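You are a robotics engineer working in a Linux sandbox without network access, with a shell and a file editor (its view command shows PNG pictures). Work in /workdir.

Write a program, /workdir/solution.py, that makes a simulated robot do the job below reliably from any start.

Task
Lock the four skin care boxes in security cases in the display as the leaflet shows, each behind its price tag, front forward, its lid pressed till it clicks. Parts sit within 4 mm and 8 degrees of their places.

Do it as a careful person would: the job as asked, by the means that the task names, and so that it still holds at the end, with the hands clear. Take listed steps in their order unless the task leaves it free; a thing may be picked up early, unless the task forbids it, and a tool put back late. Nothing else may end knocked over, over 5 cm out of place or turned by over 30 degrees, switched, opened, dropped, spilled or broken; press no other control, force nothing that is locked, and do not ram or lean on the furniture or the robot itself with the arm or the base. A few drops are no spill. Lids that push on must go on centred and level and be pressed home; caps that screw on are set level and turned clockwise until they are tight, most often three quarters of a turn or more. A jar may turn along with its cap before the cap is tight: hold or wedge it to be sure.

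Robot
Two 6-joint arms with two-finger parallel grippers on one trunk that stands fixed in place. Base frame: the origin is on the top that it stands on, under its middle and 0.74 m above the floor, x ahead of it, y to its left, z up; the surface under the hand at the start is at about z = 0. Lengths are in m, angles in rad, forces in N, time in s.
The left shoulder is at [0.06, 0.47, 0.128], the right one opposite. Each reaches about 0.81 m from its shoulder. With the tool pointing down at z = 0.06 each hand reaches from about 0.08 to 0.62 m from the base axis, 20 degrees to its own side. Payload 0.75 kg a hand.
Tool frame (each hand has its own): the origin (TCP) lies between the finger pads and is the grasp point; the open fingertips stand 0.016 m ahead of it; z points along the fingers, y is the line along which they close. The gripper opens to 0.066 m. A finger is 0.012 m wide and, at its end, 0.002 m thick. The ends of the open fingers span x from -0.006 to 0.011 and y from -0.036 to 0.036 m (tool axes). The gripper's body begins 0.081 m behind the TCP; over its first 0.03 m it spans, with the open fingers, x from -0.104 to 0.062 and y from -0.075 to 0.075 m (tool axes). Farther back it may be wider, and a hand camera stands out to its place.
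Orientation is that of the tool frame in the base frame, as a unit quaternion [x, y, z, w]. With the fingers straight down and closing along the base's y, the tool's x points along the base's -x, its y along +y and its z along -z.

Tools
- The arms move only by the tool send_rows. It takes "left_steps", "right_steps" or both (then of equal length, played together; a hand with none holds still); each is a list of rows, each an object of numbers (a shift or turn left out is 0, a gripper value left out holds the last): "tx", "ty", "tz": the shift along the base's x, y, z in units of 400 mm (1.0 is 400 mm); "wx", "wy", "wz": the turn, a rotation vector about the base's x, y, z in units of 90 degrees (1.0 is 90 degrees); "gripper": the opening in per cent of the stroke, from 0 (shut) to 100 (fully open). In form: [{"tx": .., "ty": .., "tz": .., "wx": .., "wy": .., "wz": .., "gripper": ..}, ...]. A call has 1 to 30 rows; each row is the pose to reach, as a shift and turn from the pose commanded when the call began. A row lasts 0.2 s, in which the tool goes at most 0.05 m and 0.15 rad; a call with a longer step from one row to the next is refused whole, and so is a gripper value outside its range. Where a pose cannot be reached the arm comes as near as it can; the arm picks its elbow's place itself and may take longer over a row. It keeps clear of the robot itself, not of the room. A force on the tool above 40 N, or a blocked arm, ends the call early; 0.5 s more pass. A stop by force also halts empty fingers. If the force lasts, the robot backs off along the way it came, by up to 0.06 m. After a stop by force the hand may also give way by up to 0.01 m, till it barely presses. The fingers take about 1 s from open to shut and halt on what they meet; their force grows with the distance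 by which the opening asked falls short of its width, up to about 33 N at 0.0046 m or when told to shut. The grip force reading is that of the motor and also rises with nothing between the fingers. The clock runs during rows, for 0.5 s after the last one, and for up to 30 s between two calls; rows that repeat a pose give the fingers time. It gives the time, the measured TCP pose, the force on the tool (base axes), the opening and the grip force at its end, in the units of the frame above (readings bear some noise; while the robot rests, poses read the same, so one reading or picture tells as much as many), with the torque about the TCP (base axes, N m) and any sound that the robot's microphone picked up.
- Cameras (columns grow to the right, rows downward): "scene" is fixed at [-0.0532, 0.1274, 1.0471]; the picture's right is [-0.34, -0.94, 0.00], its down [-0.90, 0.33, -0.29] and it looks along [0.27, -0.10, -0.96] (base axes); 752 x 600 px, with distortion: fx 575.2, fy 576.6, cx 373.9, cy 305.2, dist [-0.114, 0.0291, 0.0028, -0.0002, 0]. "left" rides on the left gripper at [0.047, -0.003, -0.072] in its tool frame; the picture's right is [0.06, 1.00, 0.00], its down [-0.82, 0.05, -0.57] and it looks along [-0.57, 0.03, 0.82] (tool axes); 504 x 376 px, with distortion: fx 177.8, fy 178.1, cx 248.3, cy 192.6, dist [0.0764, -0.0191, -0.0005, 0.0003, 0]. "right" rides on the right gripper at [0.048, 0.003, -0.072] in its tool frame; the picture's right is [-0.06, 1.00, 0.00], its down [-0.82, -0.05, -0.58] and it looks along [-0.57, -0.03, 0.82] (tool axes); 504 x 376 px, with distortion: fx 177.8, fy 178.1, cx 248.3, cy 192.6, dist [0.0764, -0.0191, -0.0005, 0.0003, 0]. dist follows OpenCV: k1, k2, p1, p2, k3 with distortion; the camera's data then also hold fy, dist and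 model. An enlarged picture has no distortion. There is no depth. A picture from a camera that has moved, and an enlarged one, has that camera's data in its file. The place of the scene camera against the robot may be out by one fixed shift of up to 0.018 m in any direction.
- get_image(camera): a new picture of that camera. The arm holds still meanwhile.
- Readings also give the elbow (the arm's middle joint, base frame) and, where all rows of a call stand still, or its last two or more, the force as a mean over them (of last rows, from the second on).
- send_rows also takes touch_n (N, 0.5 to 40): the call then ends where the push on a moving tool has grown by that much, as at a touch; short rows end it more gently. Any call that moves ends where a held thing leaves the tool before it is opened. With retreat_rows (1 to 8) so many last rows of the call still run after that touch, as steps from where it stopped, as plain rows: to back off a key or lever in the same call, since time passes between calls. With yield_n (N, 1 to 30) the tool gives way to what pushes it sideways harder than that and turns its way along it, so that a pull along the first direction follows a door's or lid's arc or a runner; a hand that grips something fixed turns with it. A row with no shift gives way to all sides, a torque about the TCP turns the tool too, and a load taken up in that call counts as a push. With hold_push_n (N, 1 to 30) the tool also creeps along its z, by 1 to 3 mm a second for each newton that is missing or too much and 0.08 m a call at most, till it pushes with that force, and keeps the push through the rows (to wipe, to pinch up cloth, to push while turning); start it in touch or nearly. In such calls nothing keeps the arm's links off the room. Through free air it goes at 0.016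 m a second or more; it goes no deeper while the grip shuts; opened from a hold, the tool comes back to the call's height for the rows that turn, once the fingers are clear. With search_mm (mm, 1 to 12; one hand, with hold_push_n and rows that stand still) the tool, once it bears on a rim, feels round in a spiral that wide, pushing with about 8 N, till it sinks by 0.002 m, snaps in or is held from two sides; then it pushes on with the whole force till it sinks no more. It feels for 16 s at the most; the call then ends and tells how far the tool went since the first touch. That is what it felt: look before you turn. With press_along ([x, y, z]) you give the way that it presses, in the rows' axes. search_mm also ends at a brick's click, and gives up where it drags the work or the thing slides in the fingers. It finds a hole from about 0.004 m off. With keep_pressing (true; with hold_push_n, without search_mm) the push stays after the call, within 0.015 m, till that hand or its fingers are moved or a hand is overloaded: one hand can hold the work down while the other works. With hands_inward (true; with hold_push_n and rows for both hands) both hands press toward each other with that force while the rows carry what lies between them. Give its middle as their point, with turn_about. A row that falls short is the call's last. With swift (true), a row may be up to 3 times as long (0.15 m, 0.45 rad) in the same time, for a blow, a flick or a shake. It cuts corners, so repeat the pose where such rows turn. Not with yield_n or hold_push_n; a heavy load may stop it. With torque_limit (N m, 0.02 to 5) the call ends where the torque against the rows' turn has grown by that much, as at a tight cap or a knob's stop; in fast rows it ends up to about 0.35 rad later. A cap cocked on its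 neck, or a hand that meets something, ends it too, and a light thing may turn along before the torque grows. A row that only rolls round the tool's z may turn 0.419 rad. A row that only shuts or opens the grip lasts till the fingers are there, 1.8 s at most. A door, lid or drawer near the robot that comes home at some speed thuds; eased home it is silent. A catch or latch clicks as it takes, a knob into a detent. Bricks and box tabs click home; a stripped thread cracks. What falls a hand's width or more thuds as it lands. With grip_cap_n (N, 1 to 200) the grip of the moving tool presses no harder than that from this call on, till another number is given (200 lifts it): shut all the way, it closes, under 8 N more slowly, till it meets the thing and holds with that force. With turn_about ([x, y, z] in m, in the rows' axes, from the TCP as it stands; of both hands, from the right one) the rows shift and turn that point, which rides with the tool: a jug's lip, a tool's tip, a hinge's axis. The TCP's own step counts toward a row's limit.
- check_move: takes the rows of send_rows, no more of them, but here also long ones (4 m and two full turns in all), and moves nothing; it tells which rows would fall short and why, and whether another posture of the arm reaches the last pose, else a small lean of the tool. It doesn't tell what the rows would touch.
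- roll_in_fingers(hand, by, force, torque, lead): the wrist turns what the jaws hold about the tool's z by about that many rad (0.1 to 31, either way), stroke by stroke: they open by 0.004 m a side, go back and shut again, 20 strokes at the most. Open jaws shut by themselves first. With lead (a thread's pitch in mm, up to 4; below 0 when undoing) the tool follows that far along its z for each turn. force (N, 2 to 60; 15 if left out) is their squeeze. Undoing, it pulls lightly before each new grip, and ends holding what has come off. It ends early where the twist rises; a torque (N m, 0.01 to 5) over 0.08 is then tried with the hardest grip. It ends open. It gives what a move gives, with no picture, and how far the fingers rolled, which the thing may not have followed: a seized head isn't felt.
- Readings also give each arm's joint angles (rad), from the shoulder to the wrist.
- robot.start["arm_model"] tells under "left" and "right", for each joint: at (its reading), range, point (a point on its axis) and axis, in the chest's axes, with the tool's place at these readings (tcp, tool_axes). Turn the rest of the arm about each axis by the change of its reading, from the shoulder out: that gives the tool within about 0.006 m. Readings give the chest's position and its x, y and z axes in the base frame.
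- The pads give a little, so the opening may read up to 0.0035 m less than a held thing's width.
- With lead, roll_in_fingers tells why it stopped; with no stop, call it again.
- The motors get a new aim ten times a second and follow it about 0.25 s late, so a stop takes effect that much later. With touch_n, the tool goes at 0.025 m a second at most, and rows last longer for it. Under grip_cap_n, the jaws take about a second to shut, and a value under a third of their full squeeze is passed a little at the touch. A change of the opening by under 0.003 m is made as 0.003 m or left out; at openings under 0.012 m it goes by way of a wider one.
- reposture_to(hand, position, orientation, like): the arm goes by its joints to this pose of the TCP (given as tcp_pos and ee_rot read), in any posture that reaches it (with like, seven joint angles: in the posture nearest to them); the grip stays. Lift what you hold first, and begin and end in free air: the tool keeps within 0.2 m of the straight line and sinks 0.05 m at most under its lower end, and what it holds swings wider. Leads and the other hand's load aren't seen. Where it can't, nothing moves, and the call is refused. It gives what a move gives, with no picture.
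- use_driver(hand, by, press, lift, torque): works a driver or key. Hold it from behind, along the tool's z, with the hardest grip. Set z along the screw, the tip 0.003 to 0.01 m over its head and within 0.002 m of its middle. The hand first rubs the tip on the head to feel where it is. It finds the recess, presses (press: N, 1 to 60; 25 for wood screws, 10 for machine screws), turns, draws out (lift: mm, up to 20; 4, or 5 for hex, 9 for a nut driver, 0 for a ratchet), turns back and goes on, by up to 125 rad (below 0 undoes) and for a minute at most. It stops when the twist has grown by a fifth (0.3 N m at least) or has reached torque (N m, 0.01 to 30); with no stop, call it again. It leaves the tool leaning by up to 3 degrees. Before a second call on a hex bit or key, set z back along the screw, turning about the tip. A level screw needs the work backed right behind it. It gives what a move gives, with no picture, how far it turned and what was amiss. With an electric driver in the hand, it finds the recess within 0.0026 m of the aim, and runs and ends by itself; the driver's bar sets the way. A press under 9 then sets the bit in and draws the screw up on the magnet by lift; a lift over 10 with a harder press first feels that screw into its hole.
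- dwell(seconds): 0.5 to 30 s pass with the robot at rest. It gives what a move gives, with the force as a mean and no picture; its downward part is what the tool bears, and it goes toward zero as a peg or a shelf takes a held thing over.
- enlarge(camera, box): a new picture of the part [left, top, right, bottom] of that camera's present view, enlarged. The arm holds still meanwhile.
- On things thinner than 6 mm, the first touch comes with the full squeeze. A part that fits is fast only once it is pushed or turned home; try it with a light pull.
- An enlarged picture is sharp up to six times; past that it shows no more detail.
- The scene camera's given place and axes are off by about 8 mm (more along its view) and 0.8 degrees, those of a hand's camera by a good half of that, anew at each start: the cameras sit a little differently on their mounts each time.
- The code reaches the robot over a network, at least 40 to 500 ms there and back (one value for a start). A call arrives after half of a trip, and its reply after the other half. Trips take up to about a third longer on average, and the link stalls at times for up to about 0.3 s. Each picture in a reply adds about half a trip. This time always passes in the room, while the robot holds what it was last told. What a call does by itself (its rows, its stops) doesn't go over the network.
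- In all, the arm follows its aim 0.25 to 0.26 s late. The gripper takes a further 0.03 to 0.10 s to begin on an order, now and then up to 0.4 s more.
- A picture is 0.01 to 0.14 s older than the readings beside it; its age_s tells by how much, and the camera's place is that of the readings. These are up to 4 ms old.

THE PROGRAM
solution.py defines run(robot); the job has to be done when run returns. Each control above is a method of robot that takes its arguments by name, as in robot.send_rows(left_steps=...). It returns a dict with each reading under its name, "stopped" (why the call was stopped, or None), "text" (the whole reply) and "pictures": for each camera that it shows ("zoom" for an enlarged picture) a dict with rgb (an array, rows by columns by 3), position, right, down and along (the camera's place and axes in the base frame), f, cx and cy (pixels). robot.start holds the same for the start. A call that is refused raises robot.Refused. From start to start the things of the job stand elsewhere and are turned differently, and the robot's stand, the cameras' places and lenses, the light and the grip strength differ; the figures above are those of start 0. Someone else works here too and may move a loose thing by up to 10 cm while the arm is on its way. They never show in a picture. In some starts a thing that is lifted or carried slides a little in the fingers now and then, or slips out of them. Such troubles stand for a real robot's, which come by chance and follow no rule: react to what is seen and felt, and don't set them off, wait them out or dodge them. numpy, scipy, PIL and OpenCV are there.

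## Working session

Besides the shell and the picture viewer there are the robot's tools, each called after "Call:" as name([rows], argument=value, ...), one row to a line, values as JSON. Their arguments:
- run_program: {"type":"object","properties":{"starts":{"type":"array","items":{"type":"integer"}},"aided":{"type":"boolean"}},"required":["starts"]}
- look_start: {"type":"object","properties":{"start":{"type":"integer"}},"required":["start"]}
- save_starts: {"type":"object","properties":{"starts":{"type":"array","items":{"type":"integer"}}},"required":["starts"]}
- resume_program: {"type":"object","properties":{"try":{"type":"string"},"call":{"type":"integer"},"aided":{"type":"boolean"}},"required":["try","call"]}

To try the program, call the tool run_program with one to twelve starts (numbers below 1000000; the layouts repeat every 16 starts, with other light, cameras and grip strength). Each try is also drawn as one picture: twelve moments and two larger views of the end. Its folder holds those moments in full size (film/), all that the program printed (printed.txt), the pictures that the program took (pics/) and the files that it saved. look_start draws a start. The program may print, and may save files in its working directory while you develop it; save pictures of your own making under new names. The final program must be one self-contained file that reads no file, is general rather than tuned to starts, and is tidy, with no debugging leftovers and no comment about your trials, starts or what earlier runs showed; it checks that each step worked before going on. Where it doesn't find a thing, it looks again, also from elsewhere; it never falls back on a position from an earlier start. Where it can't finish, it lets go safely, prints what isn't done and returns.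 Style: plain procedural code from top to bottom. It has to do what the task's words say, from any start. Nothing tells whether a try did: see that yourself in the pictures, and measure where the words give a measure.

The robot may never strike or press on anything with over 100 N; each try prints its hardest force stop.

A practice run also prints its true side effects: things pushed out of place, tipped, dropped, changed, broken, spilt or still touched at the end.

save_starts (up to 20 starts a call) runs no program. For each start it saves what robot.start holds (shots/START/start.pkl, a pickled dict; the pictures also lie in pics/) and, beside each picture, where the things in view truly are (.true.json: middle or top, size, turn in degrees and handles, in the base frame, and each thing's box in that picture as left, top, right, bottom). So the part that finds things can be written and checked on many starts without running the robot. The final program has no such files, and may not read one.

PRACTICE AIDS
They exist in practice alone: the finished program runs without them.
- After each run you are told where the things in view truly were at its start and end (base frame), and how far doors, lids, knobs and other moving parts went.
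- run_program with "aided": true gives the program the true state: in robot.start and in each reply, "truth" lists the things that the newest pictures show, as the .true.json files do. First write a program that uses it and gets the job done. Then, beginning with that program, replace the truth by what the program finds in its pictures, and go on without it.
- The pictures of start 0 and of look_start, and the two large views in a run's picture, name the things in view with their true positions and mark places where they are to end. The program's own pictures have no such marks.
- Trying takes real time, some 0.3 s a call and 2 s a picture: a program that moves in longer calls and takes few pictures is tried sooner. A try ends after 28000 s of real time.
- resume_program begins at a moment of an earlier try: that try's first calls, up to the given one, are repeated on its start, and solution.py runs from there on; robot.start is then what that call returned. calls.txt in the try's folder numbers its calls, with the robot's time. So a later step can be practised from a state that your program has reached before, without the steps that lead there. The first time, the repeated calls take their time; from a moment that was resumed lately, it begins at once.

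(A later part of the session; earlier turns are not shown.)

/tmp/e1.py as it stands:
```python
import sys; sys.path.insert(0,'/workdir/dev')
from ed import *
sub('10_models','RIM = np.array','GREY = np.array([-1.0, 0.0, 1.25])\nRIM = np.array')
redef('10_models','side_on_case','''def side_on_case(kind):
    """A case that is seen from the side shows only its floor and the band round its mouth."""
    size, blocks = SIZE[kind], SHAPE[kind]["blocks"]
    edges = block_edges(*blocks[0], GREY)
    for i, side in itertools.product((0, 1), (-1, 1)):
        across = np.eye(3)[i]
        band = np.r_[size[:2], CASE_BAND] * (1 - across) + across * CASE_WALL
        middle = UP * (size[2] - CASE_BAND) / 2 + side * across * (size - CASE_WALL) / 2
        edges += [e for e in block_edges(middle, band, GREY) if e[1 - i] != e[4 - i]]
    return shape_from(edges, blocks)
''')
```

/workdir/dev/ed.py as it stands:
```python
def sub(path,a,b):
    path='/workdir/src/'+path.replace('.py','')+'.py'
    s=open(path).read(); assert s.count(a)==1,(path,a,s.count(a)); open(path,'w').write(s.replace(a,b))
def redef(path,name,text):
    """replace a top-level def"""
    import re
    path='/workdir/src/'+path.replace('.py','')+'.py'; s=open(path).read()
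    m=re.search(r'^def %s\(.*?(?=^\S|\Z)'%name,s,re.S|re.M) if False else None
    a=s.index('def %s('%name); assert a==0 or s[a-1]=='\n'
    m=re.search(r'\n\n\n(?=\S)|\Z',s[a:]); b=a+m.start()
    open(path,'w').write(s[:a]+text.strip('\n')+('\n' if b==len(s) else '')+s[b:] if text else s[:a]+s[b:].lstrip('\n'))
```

Call:
run_program(starts=[112,113,114,115,116,117,118,119,120,121,122,123])

```text
start 112: the program ran to its end; ended at 536 s after 470 calls; force stops 0; side effects: none; picture: runs/024_start112/film.png
truly, at the start (base frame, m): tall security case middle [0.379, 0.322, 0.043], turned -42.0 degrees; serum box middle [0.135, -0.181, 0.049], turned -103.0 degrees; wide security case middle [0.374, 0.198, 0.025], turned -44.0 degrees; night cream box middle [0.425, -0.262, 0.031], turned -73.0 degrees; wide security case middle [0.389, -0.042, 0.025], turned -119.0 degrees; day cream box middle [0.337, 0.099, 0.031], turned 111.0 degrees; tall security case middle [0.242, -0.235, 0.043], turned -109.0 degrees; sun fluid box middle [0.276, 0.419, 0.049], turned 160.0 degrees; tall lock lid middle [0.068, 0.194, 0.017], turned -19.0 degrees; wide lock lid middle [0.203, 0.341, 0.017], turned -88.0 degrees; wide lock lid middle [0.069, -0.291, 0.017], turned -51.0 degrees; tall lock lid middle [0.27, -0.435, 0.017], turned -136.0 degrees; security case leaflet middle [0.576, 0.099, 0.133], turned -89.0 degrees
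truly, at the end (base frame, m): tall security case middle [0.214, 0.128, 0.051], turned 90.0 degrees; serum box middle [0.213, 0.127, 0.061], turned -90.0 degrees; wide security case middle [0.214, -0.035, 0.033], turned -90.0 degrees; night cream box middle [0.214, 0.053, 0.043], turned -90.0 degrees; wide security case middle [0.214, 0.053, 0.033], turned -90.0 degrees; day cream box middle [0.215, -0.035, 0.043], turned -90.0 degrees; tall security case middle [0.215, -0.107, 0.051], turned 0.0 degrees; sun fluid box middle [0.214, -0.106, 0.061], turned -90.0 degrees; tall lock lid middle [0.214, 0.128, 0.103], turned 180.0 degrees; wide lock lid middle [0.214, 0.053, 0.067], turned 90.0 degrees; wide lock lid middle [0.214, -0.035, 0.067], turned -90.0 degrees; tall lock lid middle [0.215, -0.107, 0.103], turned 0.0 degrees; shelf divider middle [0.285, -0.85, 0.037], turned -90.0 degrees; shelf divider middle [0.285, -0.892, 0.037], turned -90.0 degrees; shelf divider middle [0.285, -0.934, 0.037], turned -90.0 degrees; shelf ticket middle [0.21, -1.022, 0.03], turned -90.0 degrees
All four boxes are locked in their cases.

start 113: the program ran to its end; ended at 1107 s after 710 calls; force stops 0; side effects: none; picture: runs/024_start113/film.png
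truly, at the start (base frame, m): tall security case middle [0.339, 0.383, 0.043], turned 133.0 degrees; serum box middle [0.115, -0.245, 0.049], turned -80.0 degrees; wide security case middle [0.407, 0.199, 0.025], turned -114.0 degrees; night cream box middle [0.299, -0.35, 0.031], turned -92.0 degrees; wide security case middle [0.328, -0.074, 0.025], turned -75.0 degrees; day cream box middle [0.33, 0.059, 0.031], turned -172.0 degrees; tall security case middle [0.223, -0.211, 0.043], turned -120.0 degrees; sun fluid box middle [0.395, 0.309, 0.049], turned -42.0 degrees; tall lock lid middle [0.302, 0.136, 0.017], turned -81.0 degrees; wide lock lid middle [0.117, 0.225, 0.017], turned -99.0 degrees; wide lock lid middle [0.077, -0.326, 0.017], turned -71.0 degrees; tall lock lid middle [0.279, -0.44, 0.017], turned 43.0 degrees; security case leaflet middle [0.537, -0.127, 0.133], turned -71.0 degrees; shelf divider middle [0.285, -0.85, 0.037], turned -90.0 degrees
truly, at the end (base frame, m): tall security case middle [0.216, 0.127, 0.051], turned 90.0 degrees; serum box middle [0.217, 0.127, 0.061], turned -91.0 degrees; wide security case middle [0.216, -0.034, 0.033], turned 90.0 degrees; night cream box middle [0.213, 0.053, 0.043], turned -90.0 degrees; wide security case middle [0.214, 0.054, 0.033], turned -90.0 degrees; day cream box middle [0.215, -0.034, 0.043], turned -90.0 degrees; tall security case middle [0.215, -0.106, 0.051], turned 0.0 degrees; sun fluid box middle [0.214, -0.105, 0.061], turned -90.0 degrees; tall lock lid middle [0.216, 0.127, 0.103], turned 180.0 degrees; wide lock lid middle [0.214, 0.054, 0.067], turned -90.0 degrees; wide lock lid middle [0.095, -0.333, 0.017], turned -27.0 degrees; tall lock lid middle [0.215,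 -0.106, 0.103], turned -90.0 degrees; shelf divider middle [0.285, -0.85, 0.037], turned -90.0 degrees; shelf divider middle [0.285, -0.892, 0.037], turned -90.0 degrees; shelf divider middle [0.285, -0.934, 0.037], turned -90.0 degrees; shelf ticket middle [0.21, -1.022, 0.03], turned -90.0 degrees
Not done: the wide lid is not in its place behind the day cream tag.

start 114: the program ran to its end; ended at 454 s after 335 calls; force stops 0; side effects: none; picture: runs/024_start114/film.png
truly, at the start (base frame, m): tall security case middle [0.372, 0.374, 0.043], turned -52.0 degrees; serum box middle [0.262, -0.201, 0.049], turned 58.0 degrees; wide security case middle [0.394, 0.216, 0.025], turned 42.0 degrees; night cream box middle [0.383, -0.353, 0.031], turned -91.0 degrees; wide security case middle [0.372, -0.015, 0.025], turned -104.0 degrees; day cream box middle [0.379, 0.098, 0.031], turned -82.0 degrees; tall security case middle [0.343, -0.216, 0.043], turned -109.0 degrees; sun fluid box middle [0.419, 0.301, 0.049], turned -85.0 degrees; tall lock lid middle [0.142, 0.16, 0.017], turned 119.0 degrees; wide lock lid middle [0.224, 0.351, 0.017], turned -125.0 degrees; wide lock lid middle [0.297, -0.328, 0.017], turned -121.0 degrees; tall lock lid middle [0.297, -0.433, 0.017], turned -86.0 degrees; security case leaflet middle [0.621, 0.089, 0.133], turned -100.0 degrees
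truly, at the end (base frame, m): tall security case middle [0.264, 0.128, 0.051], turned 89.0 degrees; serum box middle [0.265, 0.127, 0.061], turned -90.0 degrees; wide security case middle [0.264, 0.055, 0.033], turned 90.0 degrees; night cream box middle [0.264, 0.055, 0.043], turned -90.0 degrees; wide security case middle [0.265, -0.033, 0.033], turned -90.0 degrees; tall security case middle [0.265, -0.107, 0.051], turned 1.0 degrees; sun fluid box middle [0.266, -0.106, 0.061], turned -90.0 degrees; tall lock lid middle [0.264, 0.128, 0.103], turned -1.0 degrees; wide lock lid middle [0.264, 0.055, 0.067], turned -90.0 degrees; wide lock lid middle [0.265, -0.033, 0.067], turned -90.0 degrees; tall lock lid middle [0.265, -0.107, 0.103], turned 91.0 degrees; shelf divider middle [0.335, -0.85, 0.037], turned -90.0 degrees; shelf divider middle [0.335, -0.892, 0.037], turned -90.0 degrees; shelf divider middle [0.335, -0.934, 0.037], turned -90.0 degrees; shelf ticket middle [0.26, -1.022, 0.03], turned -90.0 degrees
All four boxes are locked in their cases.

start 115: the program ran to its end; ended at 311 s after 91 calls; force stops 0; side effects: none; picture: runs/024_start115/film.png
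truly, at the start (base frame, m): tall security case middle [0.382, 0.409, 0.043], turned -82.0 degrees; serum box middle [0.158, -0.129, 0.049], turned -108.0 degrees; wide security case middle [0.369, 0.293, 0.025], turned 111.0 degrees; night cream box middle [0.45, -0.223, 0.031], turned -44.0 degrees; wide security case middle [0.365, -0.004, 0.025], turned -28.0 degrees; day cream box middle [0.402, 0.184, 0.031], turned -128.0 degrees; tall security case middle [0.232, -0.199, 0.043], turned -113.0 degrees; sun fluid box middle [0.395, 0.477, 0.049], turned -102.0 degrees; tall lock lid middle [0.168, 0.185, 0.017], turned -76.0 degrees; wide lock lid middle [0.22, 0.42, 0.017], turned -75.0 degrees; wide lock lid middle [0.14, -0.279, 0.017], turned -102.0 degrees; tall lock lid middle [0.283, -0.363, 0.017], turned -80.0 degrees; security case leaflet middle [0.584, 0.141, 0.133], turned -88.0 degrees
truly, at the end (base frame, m): tall security case middle [0.382, 0.409, 0.043], turned -82.0 degrees; serum box middle [0.158, -0.129, 0.049], turned -108.0 degrees; wide security case middle [0.369, 0.293, 0.025], turned 111.0 degrees; night cream box middle [0.45, -0.223, 0.031], turned -44.0 degrees; wide security case middle [0.365, -0.004, 0.025], turned -28.0 degrees; day cream box middle [0.402, 0.184, 0.031], turned -128.0 degrees; tall security case middle [0.232, -0.199, 0.043], turned -113.0 degrees; sun fluid box middle [0.395, 0.477, 0.049], turned -102.0 degrees; tall lock lid middle [0.168, 0.185, 0.017], turned -76.0 degrees; wide lock lid middle [0.22, 0.42, 0.017], turned -75.0 degrees; wide lock lid middle [0.14, -0.279, 0.017], turned -102.0 degrees; tall lock lid middle [0.283, -0.363, 0.017], turned -80.0 degrees; shelf divider middle [0.335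, -0.8, 0.037], turned -90.0 degrees; shelf divider middle [0.335, -0.842, 0.037], turned -90.0 degrees; shelf divider middle [0.335, -0.884, 0.037], turned -90.0 degrees; shelf ticket middle [0.26, -0.972, 0.03], turned -90.0 degrees
Not done: the tall case is not in its place behind the serum tag.
Not done: the serum is not in its place behind the serum tag.
Not done: the tall lid is not in its place behind the serum tag.
Not done: the wide case is not in its place behind the night cream tag.
Not done: the night cream is not in its place behind the night cream tag.
Not done: the wide lid is not in its place behind the night cream tag.
Not done: the wide case is not in its place behind the day cream tag.
Not done: the day cream is not in its place behind the day cream tag.
Not done: the wide lid is not in its place behind the day cream tag.
Not done: the tall case is not in its place behind the sun fluid tag.
Not done: the sun fluid is not in its place behind the sun fluid tag.
Not done: the tall lid is not in its place behind the sun fluid tag.

start 116: the program ran to its end; ended at 473 s after 338 calls; force stops 0; side effects: none; picture: runs/024_start116/film.png
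truly, at the start (base frame, m): tall security case middle [0.468, 0.249, 0.043], turned -58.0 degrees; serum box middle [0.181, -0.131, 0.049], turned -88.0 degrees; wide security case middle [0.373, 0.218, 0.025], turned -86.0 degrees; night cream box middle [0.336, -0.33, 0.031], turned -67.0 degrees; wide security case middle [0.378, -0.079, 0.025], turned 6.0 degrees; day cream box middle [0.369, 0.09, 0.031], turned -98.0 degrees; tall security case middle [0.328, -0.228, 0.043], turned -97.0 degrees; sun fluid box middle [0.314, 0.475, 0.049], turned -92.0 degrees; tall lock lid middle [0.228, 0.274, 0.017], turned -48.0 degrees; wide lock lid middle [0.14, 0.287, 0.017], turned -67.0 degrees; wide lock lid middle [0.138, -0.249, 0.017], turned -55.0 degrees; tall lock lid middle [0.248, -0.335, 0.017], turned 44.0 degrees; security case leaflet middle [0.606, -0.025, 0.133], turned -72.0 degrees
truly, at the end (base frame, m): tall security case middle [0.265, 0.128, 0.051], turned 0.0 degrees; serum box middle [0.265, 0.129, 0.061], turned -90.0 degrees; wide security case middle [0.264, 0.055, 0.033], turned -90.0 degrees; night cream box middle [0.263, 0.054, 0.043], turned -90.0 degrees; wide security case middle [0.265, -0.034, 0.033], turned 91.0 degrees; day cream box middle [0.265, -0.033, 0.043], turned -90.0 degrees; tall security case middle [0.265, -0.107, 0.051], turned 90.0 degrees; sun fluid box middle [0.266, -0.106, 0.061], turned -90.0 degrees; tall lock lid middle [0.265, 0.128, 0.103], turned 0.0 degrees; wide lock lid middle [0.264, 0.055, 0.067], turned -91.0 degrees; wide lock lid middle [0.265, -0.034, 0.067], turned -89.0 degrees; tall lock lid middle [0.265, -0.107, 0.103], turned -180.0 degrees; shelf divider middle [0.335, -0.85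, 0.037], turned -90.0 degrees; shelf divider middle [0.335, -0.892, 0.037], turned -90.0 degrees; shelf divider middle [0.335, -0.934, 0.037], turned -90.0 degrees; shelf ticket middle [0.26, -1.022, 0.03], turned -90.0 degrees
All four boxes are locked in their cases.

start 117: the program ran to its end; ended at 435 s after 525 calls; force stops 0; side effects: none; picture: runs/024_start117/film.png
truly, at the start (base frame, m): tall security case middle [0.341, 0.385, 0.043], turned -76.0 degrees; serum box middle [0.166, -0.11, 0.049], turned -131.0 degrees; wide security case middle [0.427, 0.28, 0.025], turned -72.0 degrees; night cream box middle [0.441, -0.205, 0.031], turned -96.0 degrees; wide security case middle [0.374, -0.042, 0.025], turned -109.0 degrees; day cream box middle [0.36, 0.188, 0.031], turned 77.0 degrees; tall security case middle [0.432, -0.132, 0.043], turned -75.0 degrees; sun fluid box middle [0.323, 0.481, 0.049], turned -177.0 degrees; tall lock lid middle [0.168, 0.217, 0.017], turned -83.0 degrees; wide lock lid middle [0.219, 0.422, 0.017], turned 176.0 degrees; wide lock lid middle [0.156, -0.243, 0.017], turned -49.0 degrees; security case leaflet middle [0.58, 0.136, 0.133], turned -92.0 degrees
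truly, at the end (base frame, m): tall security case middle [0.265, 0.178, 0.051], turned -90.0 degrees; serum box middle [0.267, 0.178, 0.061], turned -90.0 degrees; wide security case middle [0.265, 0.104, 0.033], turned 90.0 degrees; night cream box middle [0.264, 0.103, 0.043], turned -90.0 degrees; wide security case middle [0.265, 0.016, 0.033], turned -90.0 degrees; day cream box middle [0.264, 0.017, 0.043], turned -90.0 degrees; tall security case middle [0.265, -0.058, 0.051], turned -90.0 degrees; sun fluid box middle [0.265, -0.057, 0.061], turned -90.0 degrees; tall lock lid middle [0.265, 0.178, 0.103], turned 0.0 degrees; wide lock lid middle [0.265, 0.104, 0.067], turned 90.0 degrees; wide lock lid middle [0.265, 0.016, 0.067], turned -90.0 degrees; tall lock lid middle [0.265, -0.058, 0.103], turned -180.0 degrees; shelf divider middle [0.335, -0.8, 0.037], turned -90.0 degrees; shelf divider middle [0.335, -0.842, 0.037], turned -90.0 degrees; shelf divider middle [0.335, -0.884, 0.037], turned -90.0 degrees; shelf ticket middle [0.26, -0.972, 0.03], turned -90.0 degrees
All four boxes are locked in their cases.

start 118: the program ran to its end; ended at 385 s after 470 calls; force stops 0; side effects: none; picture: runs/024_start118/film.png
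truly, at the start (base frame, m): tall security case middle [0.348, 0.325, 0.043], turned -100.0 degrees; serum box middle [0.146, -0.17, 0.049], turned -121.0 degrees; wide security case middle [0.432, 0.158, 0.025], turned -111.0 degrees; night cream box middle [0.437, -0.193, 0.031], turned -91.0 degrees; wide security case middle [0.392, 0.02, 0.025], turned -94.0 degrees; day cream box middle [0.353, 0.106, 0.031], turned -102.0 degrees; tall security case middle [0.346, -0.19, 0.043], turned -92.0 degrees; sun fluid box middle [0.243, 0.448, 0.049], turned -14.0 degrees; tall lock lid middle [0.345, 0.188, 0.017], turned -53.0 degrees; wide lock lid middle [0.271, 0.344, 0.017], turned -89.0 degrees; wide lock lid middle [0.235, -0.29, 0.017], turned -115.0 degrees; tall lock lid middle [0.239, -0.408, 0.017], turned -72.0 degrees; security case leaflet middle [0.613, 0.01, 0.133], turned -90.0 degrees
truly, at the end (base frame, m): tall security case middle [0.265, 0.128, 0.051], turned 0.0 degrees; serum box middle [0.264, 0.127, 0.061], turned -90.0 degrees; wide security case middle [0.265, -0.033, 0.033], turned 90.0 degrees; night cream box middle [0.265, 0.053, 0.043], turned -89.0 degrees; wide security case middle [0.265, 0.054, 0.033], turned -90.0 degrees; day cream box middle [0.264, -0.032, 0.043], turned -90.0 degrees; tall security case middle [0.264, -0.106, 0.051], turned 0.0 degrees; sun fluid box middle [0.265, -0.106, 0.061], turned -90.0 degrees; tall lock lid middle [0.265, 0.128, 0.103], turned 0.0 degrees; wide lock lid middle [0.265, 0.054, 0.067], turned -90.0 degrees; wide lock lid middle [0.265, -0.033, 0.067], turned -90.0 degrees; tall lock lid middle [0.264, -0.106, 0.103], turned 90.0 degrees; shelf divider middle [0.335, -0.85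, 0.037], turned -90.0 degrees; shelf divider middle [0.335, -0.892, 0.037], turned -90.0 degrees; shelf divider middle [0.335, -0.934, 0.037], turned -90.0 degrees; shelf ticket middle [0.26, -1.022, 0.03], turned -90.0 degrees
All four boxes are locked in their cases.

start 119: the program ran to its end; ended at 476 s after 330 calls; force stops 0; side effects: none; picture: runs/024_start119/film.png
truly, at the start (base frame, m): tall security case middle [0.359, 0.42, 0.043], turned -54.0 degrees; serum box middle [0.171, -0.152, 0.049], turned 128.0 degrees; wide security case middle [0.346, 0.31, 0.025], turned -94.0 degrees; night cream box middle [0.327, -0.279, 0.031], turned -97.0 degrees; wide security case middle [0.361, -0.072, 0.025], turned -119.0 degrees; day cream box middle [0.385, 0.14, 0.031], turned -92.0 degrees; tall security case middle [0.377, -0.178, 0.043], turned -94.0 degrees; sun fluid box middle [0.329, 0.489, 0.049], turned -89.0 degrees; tall lock lid middle [0.125, 0.249, 0.017], turned -94.0 degrees; wide lock lid middle [0.267, 0.389, 0.017], turned -87.0 degrees; wide lock lid middle [0.165, -0.28, 0.017], turned -86.0 degrees; tall lock lid middle [0.419, -0.346, 0.017], turned -81.0 degrees; security case leaflet middle [0.589, 0.034, 0.133], turned -109.0 degrees
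truly, at the end (base frame, m): tall security case middle [0.265, 0.178, 0.051], turned -1.0 degrees; serum box middle [0.266, 0.177, 0.061], turned -91.0 degrees; wide security case middle [0.266, 0.104, 0.033], turned -90.0 degrees; night cream box middle [0.267, 0.104, 0.043], turned -90.0 degrees; wide security case middle [0.265, 0.017, 0.033], turned -90.0 degrees; tall security case middle [0.266, -0.057, 0.051], turned 90.0 degrees; sun fluid box middle [0.266, -0.057, 0.061], turned -90.0 degrees; tall lock lid middle [0.265, 0.178, 0.103], turned -1.0 degrees; wide lock lid middle [0.266, 0.104, 0.067], turned -91.0 degrees; wide lock lid middle [0.265, 0.017, 0.067], turned -89.0 degrees; tall lock lid middle [0.266, -0.057, 0.103], turned 90.0 degrees; shelf divider middle [0.335, -0.8, 0.037], turned -90.0 degrees; shelf divider middle [0.335, -0.842, 0.037], turned -90.0 degrees; shelf divider middle [0.335, -0.884, 0.037], turned -90.0 degrees; shelf ticket middle [0.26, -0.972, 0.03], turned -90.0 degrees; shelf ticket middle [0.31, -0.972, 0.03], turned -90.0 degrees
All four boxes are locked in their cases.

start 120: the program ran to its end; ended at 567 s after 362 calls; force stops 0; side effects: none; picture: runs/024_start120/film.png
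truly, at the start (base frame, m): tall security case middle [0.334, 0.414, 0.043], turned -83.0 degrees; serum box middle [0.292, -0.213, 0.049], turned -82.0 degrees; wide security case middle [0.345, 0.315, 0.025], turned -106.0 degrees; night cream box middle [0.415, -0.283, 0.031], turned -86.0 degrees; wide security case middle [0.379, -0.039, 0.025], turned 44.0 degrees; day cream box middle [0.348, 0.09, 0.031], turned -91.0 degrees; tall security case middle [0.417, -0.196, 0.043], turned 154.0 degrees; sun fluid box middle [0.397, 0.464, 0.049], turned 128.0 degrees; tall lock lid middle [0.266, 0.315, 0.017], turned -91.0 degrees; wide lock lid middle [0.144, 0.294, 0.017], turned 66.0 degrees; wide lock lid middle [0.123, -0.157, 0.017], turned -84.0 degrees; tall lock lid middle [0.327, -0.279, 0.017], turned -100.0 degrees; security case leaflet middle [0.594, 0.172, 0.133], turned -71.0 degrees
truly, at the end (base frame, m): tall security case middle [0.265, 0.178, 0.051], turned 0.0 degrees; serum box middle [0.265, 0.177, 0.061], turned -89.0 degrees; wide security case middle [0.265, 0.105, 0.033], turned -90.0 degrees; wide security case middle [0.265, 0.017, 0.033], turned 90.0 degrees; day cream box middle [0.265, 0.016, 0.043], turned -90.0 degrees; tall security case middle [0.266, -0.056, 0.051], turned -180.0 degrees; sun fluid box middle [0.265, -0.055, 0.061], turned -89.0 degrees; tall lock lid middle [0.265, 0.178, 0.103], turned 0.0 degrees; wide lock lid middle [0.265, 0.105, 0.067], turned -90.0 degrees; wide lock lid middle [0.265, 0.017, 0.067], turned -90.0 degrees; tall lock lid middle [0.266, -0.056, 0.103], turned 0.0 degrees; shelf divider middle [0.335, -0.8, 0.037], turned -90.0 degrees; shelf divider middle [0.335, -0.842,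 0.037], turned -90.0 degrees; shelf divider middle [0.335, -0.884, 0.037], turned -90.0 degrees; shelf ticket middle [0.26, -0.972, 0.03], turned -90.0 degrees; shelf ticket middle [0.31, -0.972, 0.03], turned -90.0 degrees
All four boxes are locked in their cases.

start 121: the program ran to its end; ended at 436 s after 442 calls; force stops 0; side effects: none; picture: runs/024_start121/film.png
truly, at the start (base frame, m): tall security case middle [0.323, 0.335, 0.043], turned -83.0 degrees; serum box middle [0.22, -0.285, 0.049], turned -78.0 degrees; wide security case middle [0.39, 0.202, 0.025], turned 12.0 degrees; night cream box middle [0.366, -0.352, 0.031], turned -109.0 degrees; wide security case middle [0.388, -0.135, 0.025], turned 45.0 degrees; day cream box middle [0.396, 0.013, 0.031], turned -119.0 degrees; tall security case middle [0.355, -0.261, 0.043], turned -123.0 degrees; sun fluid box middle [0.481, 0.351, 0.049], turned -19.0 degrees; tall lock lid middle [0.361, 0.114, 0.017], turned -98.0 degrees; wide lock lid middle [0.138, 0.3, 0.017], turned -67.0 degrees; wide lock lid middle [0.144, -0.268, 0.017], turned -76.0 degrees; tall lock lid middle [0.233, -0.4, 0.017], turned -34.0 degrees; security case leaflet middle [0.579, -0.033, 0.133], turned -79.0 degrees
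truly, at the end (base frame, m): tall security case middle [0.265, 0.077, 0.051], turned -90.0 degrees; serum box middle [0.264, 0.076, 0.061], turned -90.0 degrees; wide security case middle [0.265, 0.004, 0.033], turned 90.0 degrees; night cream box middle [0.264, 0.004, 0.043], turned -90.0 degrees; wide security case middle [0.265, -0.083, 0.033], turned 90.0 degrees; day cream box middle [0.266, -0.084, 0.043], turned -91.0 degrees; tall security case middle [0.264, -0.158, 0.051], turned -180.0 degrees; sun fluid box middle [0.264, -0.157, 0.061], turned -89.0 degrees; tall lock lid middle [0.265, 0.077, 0.103], turned 180.0 degrees; wide lock lid middle [0.265, -0.083, 0.067], turned -90.0 degrees; wide lock lid middle [0.265, 0.004, 0.067], turned -90.0 degrees; tall lock lid middle [0.264, -0.158, 0.103], turned -180.0 degrees; shelf divider middle [0.335, -0.9, 0.037], turned -90.0 degrees; shelf divider middle [0.335, -0.942, 0.037], turned -90.0 degrees; shelf divider middle [0.335, -0.984, 0.037], turned -90.0 degrees
All four boxes are locked in their cases.

start 122: the program ran to its end; ended at 473 s after 657 calls; force stops 0; side effects: none; picture: runs/024_start122/film.png
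truly, at the start (base frame, m): tall security case middle [0.301, 0.38, 0.043], turned -60.0 degrees; serum box middle [0.094, -0.137, 0.049], turned -152.0 degrees; wide security case middle [0.33, 0.213, 0.025], turned -1.0 degrees; night cream box middle [0.351, -0.337, 0.031], turned 85.0 degrees; wide security case middle [0.319, -0.086, 0.025], turned -61.0 degrees; day cream box middle [0.311, 0.094, 0.031], turned 128.0 degrees; tall security case middle [0.272, -0.234, 0.043], turned -100.0 degrees; sun fluid box middle [0.369, 0.318, 0.049], turned -123.0 degrees; tall lock lid middle [0.225, 0.25, 0.017], turned -89.0 degrees; wide lock lid middle [0.222, 0.383, 0.017], turned -76.0 degrees; wide lock lid middle [0.12, -0.276, 0.017], turned -112.0 degrees; tall lock lid middle [0.252, -0.305, 0.017], turned -4.0 degrees; security case leaflet middle [0.504, 0.017, 0.133], turned -94.0 degrees
truly, at the end (base frame, m): tall security case middle [0.214, 0.127, 0.051], turned -90.0 degrees; serum box middle [0.214, 0.126, 0.061], turned -90.0 degrees; wide security case middle [0.214, 0.055, 0.033], turned 90.0 degrees; night cream box middle [0.215, 0.055, 0.043], turned -90.0 degrees; wide security case middle [0.214, -0.034, 0.033], turned -90.0 degrees; day cream box middle [0.214, -0.034, 0.043], turned -90.0 degrees; tall security case middle [0.214, -0.108, 0.051], turned -180.0 degrees; sun fluid box middle [0.214, -0.107, 0.061], turned -90.0 degrees; tall lock lid middle [0.214, 0.127, 0.103], turned 179.0 degrees; wide lock lid middle [0.214, 0.055, 0.067], turned 90.0 degrees; wide lock lid middle [0.214, -0.034, 0.067], turned -90.0 degrees; tall lock lid middle [0.214, -0.108, 0.103], turned -90.0 degrees; shelf divider middle [0.285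, -0.85, 0.037], turned -90.0 degrees; shelf divider middle [0.285, -0.892, 0.037], turned -90.0 degrees; shelf divider middle [0.285, -0.934, 0.037], turned -90.0 degrees; shelf ticket middle [0.21, -1.022, 0.03], turned -90.0 degrees
All four boxes are locked in their cases.

start 123: the program ran to its end; ended at 488 s after 434 calls; force stops 0; side effects: none; picture: runs/024_start123/film.png
truly, at the start (base frame, m): tall security case middle [0.318, 0.291, 0.043], turned -87.0 degrees; serum box middle [0.094, -0.238, 0.049], turned -74.0 degrees; wide security case middle [0.32, 0.211, 0.025], turned 22.0 degrees; night cream box middle [0.272, -0.31, 0.031], turned -90.0 degrees; wide security case middle [0.307, -0.114, 0.025], turned -99.0 degrees; day cream box middle [0.321, 0.074, 0.031], turned 39.0 degrees; tall security case middle [0.329, -0.199, 0.043], turned -68.0 degrees; sun fluid box middle [0.324, 0.414, 0.049], turned -87.0 degrees; tall lock lid middle [0.064, 0.16, 0.017], turned 98.0 degrees; wide lock lid middle [0.24, 0.402, 0.017], turned -105.0 degrees; wide lock lid middle [0.191, -0.278, 0.017], turned -53.0 degrees; tall lock lid middle [0.301, -0.417, 0.017], turned -144.0 degrees; security case leaflet middle [0.52, -0.06, 0.133], turned -91.0 degrees
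truly, at the end (base frame, m): tall security case middle [0.215, 0.128, 0.051], turned -91.0 degrees; serum box middle [0.216, 0.128, 0.061], turned -91.0 degrees; wide security case middle [0.215, -0.033, 0.033], turned -90.0 degrees; night cream box middle [0.216, 0.053, 0.043], turned -90.0 degrees; wide security case middle [0.216, 0.054, 0.033], turned -90.0 degrees; day cream box middle [0.216, -0.033, 0.043], turned -90.0 degrees; tall security case middle [0.216, -0.107, 0.051], turned 0.0 degrees; sun fluid box middle [0.216, -0.107, 0.061], turned -90.0 degrees; tall lock lid middle [0.215, 0.128, 0.103], turned 89.0 degrees; wide lock lid middle [0.216, 0.054, 0.067], turned 90.0 degrees; wide lock lid middle [0.215, -0.033, 0.067], turned -90.0 degrees; tall lock lid middle [0.216, -0.107, 0.103], turned 0.0 degrees; shelf divider middle [0.285, -0.85, 0.037], turned -90.0 degrees; shelf divider middle [0.285, -0.892, 0.037], turned -90.0 degrees; shelf divider middle [0.285, -0.934, 0.037], turned -90.0 degrees; shelf ticket middle [0.21, -1.022, 0.03], turned -90.0 degrees
All four boxes are locked in their cases.
```

View /workdir/runs/024_start115/film.png

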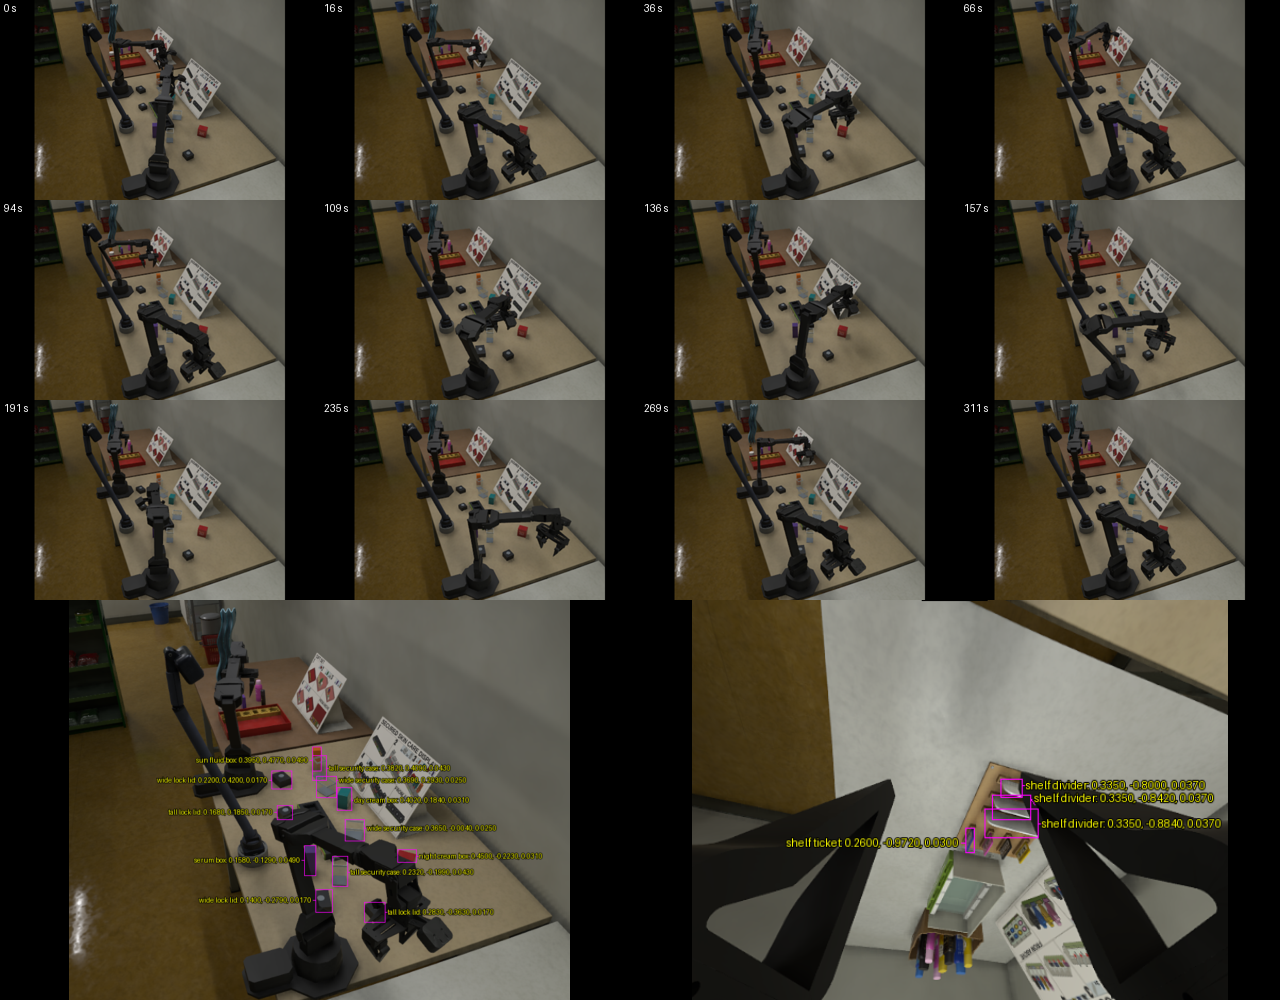

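```bash
cd /workdir; ls runs/024_start115 runs/024_start115/pics | head -70; cut -c1-150 runs/024_start115/calls.txt | head -40; cat src/27_fallen.py
```

```text
runs/024_start115:
calls.txt
film
film.png
pics
printed.txt
solution.py

runs/024_start115/pics:
000_left.json
000_left.png
000_right.json
000_right.png
000_scene.json
000_scene.png
004_scene.json
004_scene.png
005_zoom.json
005_zoom.png
006_zoom.json
006_zoom.png
010_left.json
010_left.png
017_right.json
017_right.png
024_left.json
024_left.png
031_right.json
031_right.png
038_left.json
038_left.png
044_right.json
044_right.png
049_left.json
049_left.png
055_right.json
055_right.png
059_left.json
059_left.png
063_right.json
063_right.png
070_left.json
070_left.png
077_right.json
077_right.png
083_left.json
083_left.png
089_right.json
089_right.png
095_left.json
095_left.png
100_right.json
100_right.png
105_left.json
105_left.png
110_right.json
110_right.png
113_left.json
113_left.png
117_right.json
117_right.png
1 3.0 s reposture_to
2 6.6 s reposture_to
3 6.9 s get_image
4 10.3 s enlarge
5 10.8 s enlarge
6 16.4 s send_rows
7 20.1 s send_rows
8 20.4 s get_image
9 27.0 s send_rows
10 30.4 s send_rows
11 35.6 s send_rows
12 39.3 s send_rows
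13 39.6 s get_image
14 46.1 s send_rows
15 49.8 s send_rows
16 55.2 s send_rows
17 58.6 s send_rows
18 58.9 s get_image
19 65.9 s send_rows
20 69.3 s send_rows
21 74.5 s send_rows
22 78.1 s send_rows
23 78.4 s get_image
24 84.8 s send_rows
25 88.4 s send_rows
26 93.8 s send_rows
27 96.1 s send_rows
28 96.4 s get_image
29 102.8 s send_rows
30 105.0 s send_rows
31 109.2 s send_rows
32 109.5 s get_image
33 114.2 s send_rows
34 119.7 s send_rows
35 121.9 s send_rows
36 122.2 s get_image
37 128.5 s send_rows
38 130.7 s send_rows
39 135.7 s send_rows
40 136.0 s get_image


# ---------------------------------------------------------------- finding a thing that fell or was moved

def silhouettes(picture, camera, things, margin):
    """The pixels that these things cover, with a margin."""
    covered = np.zeros_like(picture["free"])
    for thing in things:
        corners = np.array(list(itertools.product((-0.5, 0.5), repeat=3))) * (SIZE[thing["kind"]] + 2 * margin)
        uv = project(picture, camera, place(thing["pose"], corners))[0]
        cv2.fillConvexPoly(covered, cv2.convexHull(np.rint(uv).astype(np.int32)), 1)
    return covered


def parts_among(things):
    return [thing for thing in things if thing["kind"] not in ("display", "leaflet")]


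def without_parts(picture, camera, things):
    """The picture's colours with the parts painted out."""
    covered = silhouettes(picture, camera, parts_among(things), 7 * MM)
    return cv2.inpaint(np.clip(picture["rgb"], 0, 255).astype(np.uint8), covered, 5, cv2.INPAINT_TELEA).astype(np.float32)


def robot_cover(job, picture):
    """The pixels of a scene picture that the arms, the post or its head may cover."""
    covered = np.zeros_like(picture["free"])
    chains = [(np.array([(0, 0, 0.03), (-0.075, 0, 0.3), (-0.15, 0, 0.58)]), 0.025), (np.array([(-0.12, -0.02, 0.68), (-0.12, 0.02, 0.68)]), 0.055)]
    for hand in HANDS:
        elbow, wrist, T, _ = links(hand, joints_now(job, hand))
        chains.append((np.array([SHOULDER[hand], elbow, wrist, T[:3, 3]]), 0.06))
    for chain, radius in chains:
        for uv, depth in zip(*project(picture, job["scene"]["pose"], np.linspace(chain[:-1], chain[1:], 12).reshape(-1, 3))):
            if depth > 0.1:
                cv2.circle(covered, np.rint(uv).astype(int).tolist(), int(radius * picture["f"] / depth), 1, -1)
    return covered


def unexplained(job, picture):
    """The pixels of a scene picture that differ from the bare table and that neither a known thing nor the robot covers."""
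    now, bare = [cv2.GaussianBlur(rgb, (0, 0), 1) + 15 for rgb in (picture["rgb"], job["bare"])]
    ratio = np.log(now / bare)
    ratio -= np.median(ratio, axis=(0, 1))
    light = ratio.mean(axis=-1)
    changed = ((light < -0.45) | (light > 0.25) | (norm(ratio - light[..., None]) > 0.08)).astype(np.uint8)
    covered = silhouettes(picture, job["scene"]["pose"], parts_among(on_table(job)), 3 * MM) | robot_cover(job, picture)
    return cv2.morphologyEx(changed & picture["free"] & (1 - covered), cv2.MORPH_OPEN, np.ones((2, 2), np.uint8))


def changed_patches(picture, camera, changed, size):
    """The largest patches of changed pixels over the table that a thing of this size could make, each as its pixels."""
    uv = np.argwhere(changed)[:, ::-1].astype(float)
    spots = np.array([sighted(picture, camera, at, 0.03) for at in uv]).reshape(-1, 3)
    inside = np.all((spots[:, :2] > TABLE[0, 0, :2]) & (spots[:, :2] < TABLE[-1, -1, :2]), axis=1)
    uv, patches = uv[inside], []
    while len(uv) > 25 and len(patches) < 4:
        trials = uv[::len(uv) // 200 + 1]
        radius = 0.6 * size * picture["f"] / norm(spots[inside].mean(axis=0) - camera[:3, 3])
        middle = trials[np.argmax([(norm(uv - at) < radius).sum() for at in trials])]
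        near = norm(uv - uv[norm(uv - middle) < 1.3 * radius].mean(axis=0)) < 1.3 * radius
        patches += [uv[near]] * bool(near.sum() > 25)
        uv = uv[~near] if near.sum() > 25 else uv[:0]
    return patches


def attitudes(kind):
    """Turns, some 15 degrees apart, that cover the ways in which a thing can lie."""
    period, turns = 90 if SIZE[kind][0] == SIZE[kind][1] else 180, []
    for lean in range(0, 91 if kind in BOXES else 181, 15):
        count = max(1, round(period * np.sin(lean * DEG) / 15))
        for roll, turn in itertools.product(np.arange(count) * period / count, range(0, 360 if lean % 180 else period, 15)):
            turns.append(rot_z(turn * DEG) @ rot_x(lean * DEG) @ rot_z(roll * DEG))
    return turns


def flat(T):
    return np.abs(T[2, :3]).max() > 0.998


def half_height(kind, R):
    """How far a thing reaches below its middle."""
    return np.abs(R[2, :3]) @ SIZE[kind] / 2


def over_display(job, point):
    return np.all(np.abs(place(inverse(display_of(job)["pose"]), point)[:2]) < SIZE["display"][:2] / 2 + 3 * MM)


def poses_near(job, zoom, kind, spot, turns):
    """Fits of a thing near a spot in an enlarged picture: flat on the table or on the display, or aslant at any height."""
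    eye, known = job["scene"]["pose"], on_table(job)
    uv, depth = project(zoom, eye, spot)
    radius, guesses, fits = 0.42 * SIZE[kind].max() * zoom["f"] / depth, [], []
    for R in turns:
        thing = dict(kind=kind, tumbled=True, pose=pose(sighted(zoom, eye, uv, half_height(kind, R) + 0.012), R))
        shifts = best_shifts(zoom, [visible_edges(zoom, eye, thing)], radius, max(1, round(radius / 10)), 1)
        guesses += [(score, uv + shift, R) for shift, score in shifts]
    for _, at, R in sorted(guesses, key=lambda guess: -guess[0])[:8 + len(turns) // 40]:
        for level in (0, SIZE["display"][2]) if flat(R) else (0.02,):
            thing = dict(kind=kind, tumbled=True, aslant=not flat(R), cov=resting(20, 15) if flat(R) else spread(15, 12),
                         pose=pose(sighted(zoom, eye, at, half_height(kind, R) + level), R))
            if thing["aslant"]:
                thing["pose"] = fit([zoom], steady(eye), [thing], (10, 8, 5, 3))[1][0]["pose"]
                fits += fit([zoom], steady(eye), [thing], (9, 6, 4, 3, 2, 2))[1]
            elif (level > 0) == over_display(job, thing["pose"][:3, 3]):
                thing = fit([zoom], steady(eye), [thing], (9, 6, 4, 3, 2, 2), known)[1][0]
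                fits += [] if any(overlap(thing, other) for other in known) else [thing]
    return fits


def rated(zoom, eye, thing, covers):
    """A fit with its merit: by its edges, by its colour and by the share of the changed pixels that it covers."""
    colour = min(1, 0.55 + filled(zoom, eye, thing, []) * 0.9) * (filled(zoom, eye, thing, []) > 0.1)
    merit = thing["support"] * min(1, thing["seen"] / 20) * colour * min(1, 0.2 + covers)
    return dict(thing, merit=merit - 0.06 * thing["aslant"], zoom=zoom)


def fits_in_scene(job, picture, kind, enough):
    """The poses in which the scene camera may show a missing thing, the likeliest first.  The search ends at a merit that is enough."""
    eye, known, fits = job["scene"]["pose"], on_table(job), []
    for slot in seats_for(job, kind):
        thing = dict(kind=kind, aslant=False, pose=goal_pose(job, kind, slot), cov=resting(2, 3))
        zoom = enlarged(job, picture, thing["pose"][:3, 3], 4.5)
        fits.append(rated(zoom, eye, fit([zoom], steady(eye), [thing], (9, 6, 4, 3, 2), known)[1][0], 1))
    patches = changed_patches(picture, eye, unexplained(job, picture), SIZE[kind].max())
    patches += [np.argwhere(silhouettes(picture, eye, [other], 0))[:, ::-1] for other in known if other.get("missed")]
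    patches = [(patch.astype(int), sighted(picture, eye, patch.mean(axis=0), 0.03)) for patch in patches if len(patch)]
    zooms = [enlarged(job, picture, spot, 4.5) for _, spot in patches]
    for aslant, ((patch, spot), zoom) in itertools.product((False, True), zip(patches, zooms)):
        if not aslant or max([thing["merit"] for thing in fits] + [0]) < enough:
            for thing in poses_near(job, zoom, kind, spot, [R for R in attitudes(kind) if flat(R) != aslant]):
                fits.append(rated(zoom, eye, thing, silhouettes(picture, eye, [thing], 3 * MM)[patch[:, 1], patch[:, 0]].mean()))
    distinct = []
    for thing in sorted(fits, key=lambda thing: -thing["merit"] - 0.15 * (not thing["aslant"])):
        if thing["merit"] > 0.3 and not any(within(thing["pose"], other["pose"], kind, 6 * MM, 8 * DEG) for other in distinct):
            distinct.append(thing)
    return sorted(distinct[:6], key=lambda thing: -thing["merit"])


def turned_like(T, like, kind):
    """Among the poses that give a thing the same outline, the one that is turned most like another."""
    return min((T @ S for S in symmetries(kind, kind in BOXES)), key=lambda T: norm(offset(T, like)[3:]))


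def within(T, other, kind, shift, turn):
    d = offset(turned_like(T, other, kind), other)
    return norm(d[:3]) < shift and norm(d[3:]) < turn


def cross_checked(job, picture, camera, guess):
    """A fit in the scene camera's picture, refined and rated anew in a hand camera's, which tells its distance."""
    ray, kind = unit(guess["pose"][:3, 3] - job["scene"]["pose"][:3, 3]), guess["kind"]
    loose = spread(1.5, 5)
    loose[:3, :3] += np.outer(ray, ray) * (10 * MM) ** 2
    starts = [] if guess["aslant"] else [dict(guess, cov=resting(2, 3))]
    starts += [dict(guess, pose=shifted(guess["pose"], ray * depth), cov=loose, aslant=True) for depth in np.arange(-96, 37, 12) * MM]
    fits = [fit([picture], camera, [start], (8, 5, 3, 2, 2), on_table(job))[1][0] for start in starts
            if start["pose"][2, 3] > half_height(kind, start["pose"]) - 8 * MM]
    most = max([thing["seen"] for thing in fits] + [20])
    for thing in fits:
        thing["support"] *= min(1, thing["seen"] / (0.5 * most))
        thing["merit"] = (guess["merit"] + thing["support"] - 0.12 * thing["aslant"]) / 2
    return max(fits, key=lambda thing: thing["merit"], default=dict(guess, merit=0))
```

View /workdir/runs/024_start115/pics/004_scene.png

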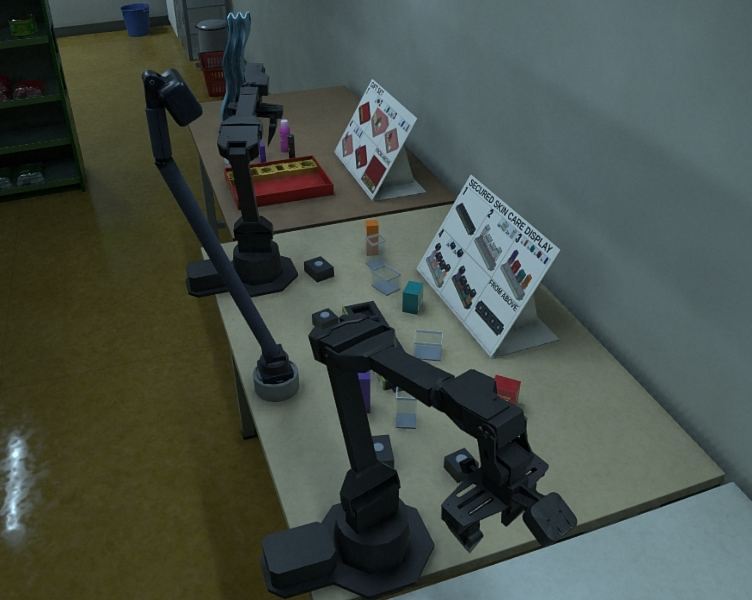

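```bash
cd /workdir; cat runs/024_start115/pics/004_scene.json; echo; ls dev; ls shots; sed -n 1,60p dev/e1.py
```

```text
{"position": [-0.2195, -1.2547, 1.0877], "right": [0.9419, -0.336, 0.0], "down": [-0.1964, -0.5506, -0.8113], "along": [0.2726, 0.7641, -0.5846], "f": 731.6, "cx": 373.9, "cy": 305.2, "fy": 733.4, "dist": [-0.114, 0.0291, 0.0028, -0.0002, 0], "model": "radial", "age_s": 0.049}
__pycache__
cat.py
d0.py
d1.py
d2.py
d3.py
d4.py
d5.py
data.py
e1.py
ed.py
f1.py
f2.py
f3.py
f4.py
fake.py
g1.py
g2.py
h1.py
h2.py
h3.py
harness.py
k1.py
k2.py
k3.py
k4.py
k5.py
k6.py
kin.py
l1.py
l2.py
lg.sh
lib.py
m1.py
m2.py
mont.py
p1.py
p2.py
p3.py
p4.py
p5.py
r1.py
r2.py
r3.py
r4.py
r5.py
rig.py
s1.py
s10.py
s11.py
s2.py
s3.py
s4.py
s5.py
s6.py
s7.py
s8.py
s9.py
t1.py
tr.py
x_body.py
x_drop.py
x_inj.py
x_long.py
x_stiff.py
0
1
10
11
12
13
14
15
2
3
4
5
6
7
8
9
import sys,re; sys.path.insert(0,'/workdir/dev')
from lib import *
# every look with a load: the believed centre against the true one
def held(pats):
  for r in sorted(sum((glob.glob('/workdir/runs/'+a) for a in pats),[])):
    fs=sorted(glob.glob(r+'/looks/*.pkl'))
    for f in fs:
        st,hand,P,foc,truth=pickle.load(open(f,'rb')); job=pickle.loads(st); L=job[hand]['load']
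        if truth and L:
            same=[u for u in truth if kind_of(u['name'])==L['kind']]
            T=tool_now(job,hand)@inverse(job[hand]['grip'])
            u=min(same,key=lambda u:norm(u['centre']-T[:3,3]),default=None)
            if u is not None and norm(u['centre']-T[:3,3])<0.04:
                P['rgb']=P['rgb'].astype(np.float32); yield f[14:-4].replace('/looks',''),job,hand,P,foc,u
if __name__=='__main__':
    E=[]
    for name,job,hand,P,foc,u in held(sys.argv[1:]):
        g=job[hand]['grip']; ok=look(job,hand,[job['things'][i] for i in foc],picture=P); L=job[hand]['load']
        e=(L['pose'][:3,3]-u['centre'])/MM; tilt=np.degrees(np.arccos(np.clip(L['pose'][2,2],-1,1))); E.append(np.r_[e,tilt-u['tilt']])
        d=offset(inverse(job[hand]['grip']),inverse(g))
        if ok and (norm(e)>4.5 or abs(tilt-u['tilt'])>3.5) or not confirmed(L) or L['support']<0.7: print(name,L['kind'],ok,'err',e.round(0),'tilt %.0f/%d'%(tilt,u['tilt']),'%.2f/%.0f'%(L['support'],L['seen']),fmt(d) if norm(d[:3])>0.002 else '')
    print(len(E),np.percentile(np.abs(E),[50,90,99],axis=0).round(1))
```

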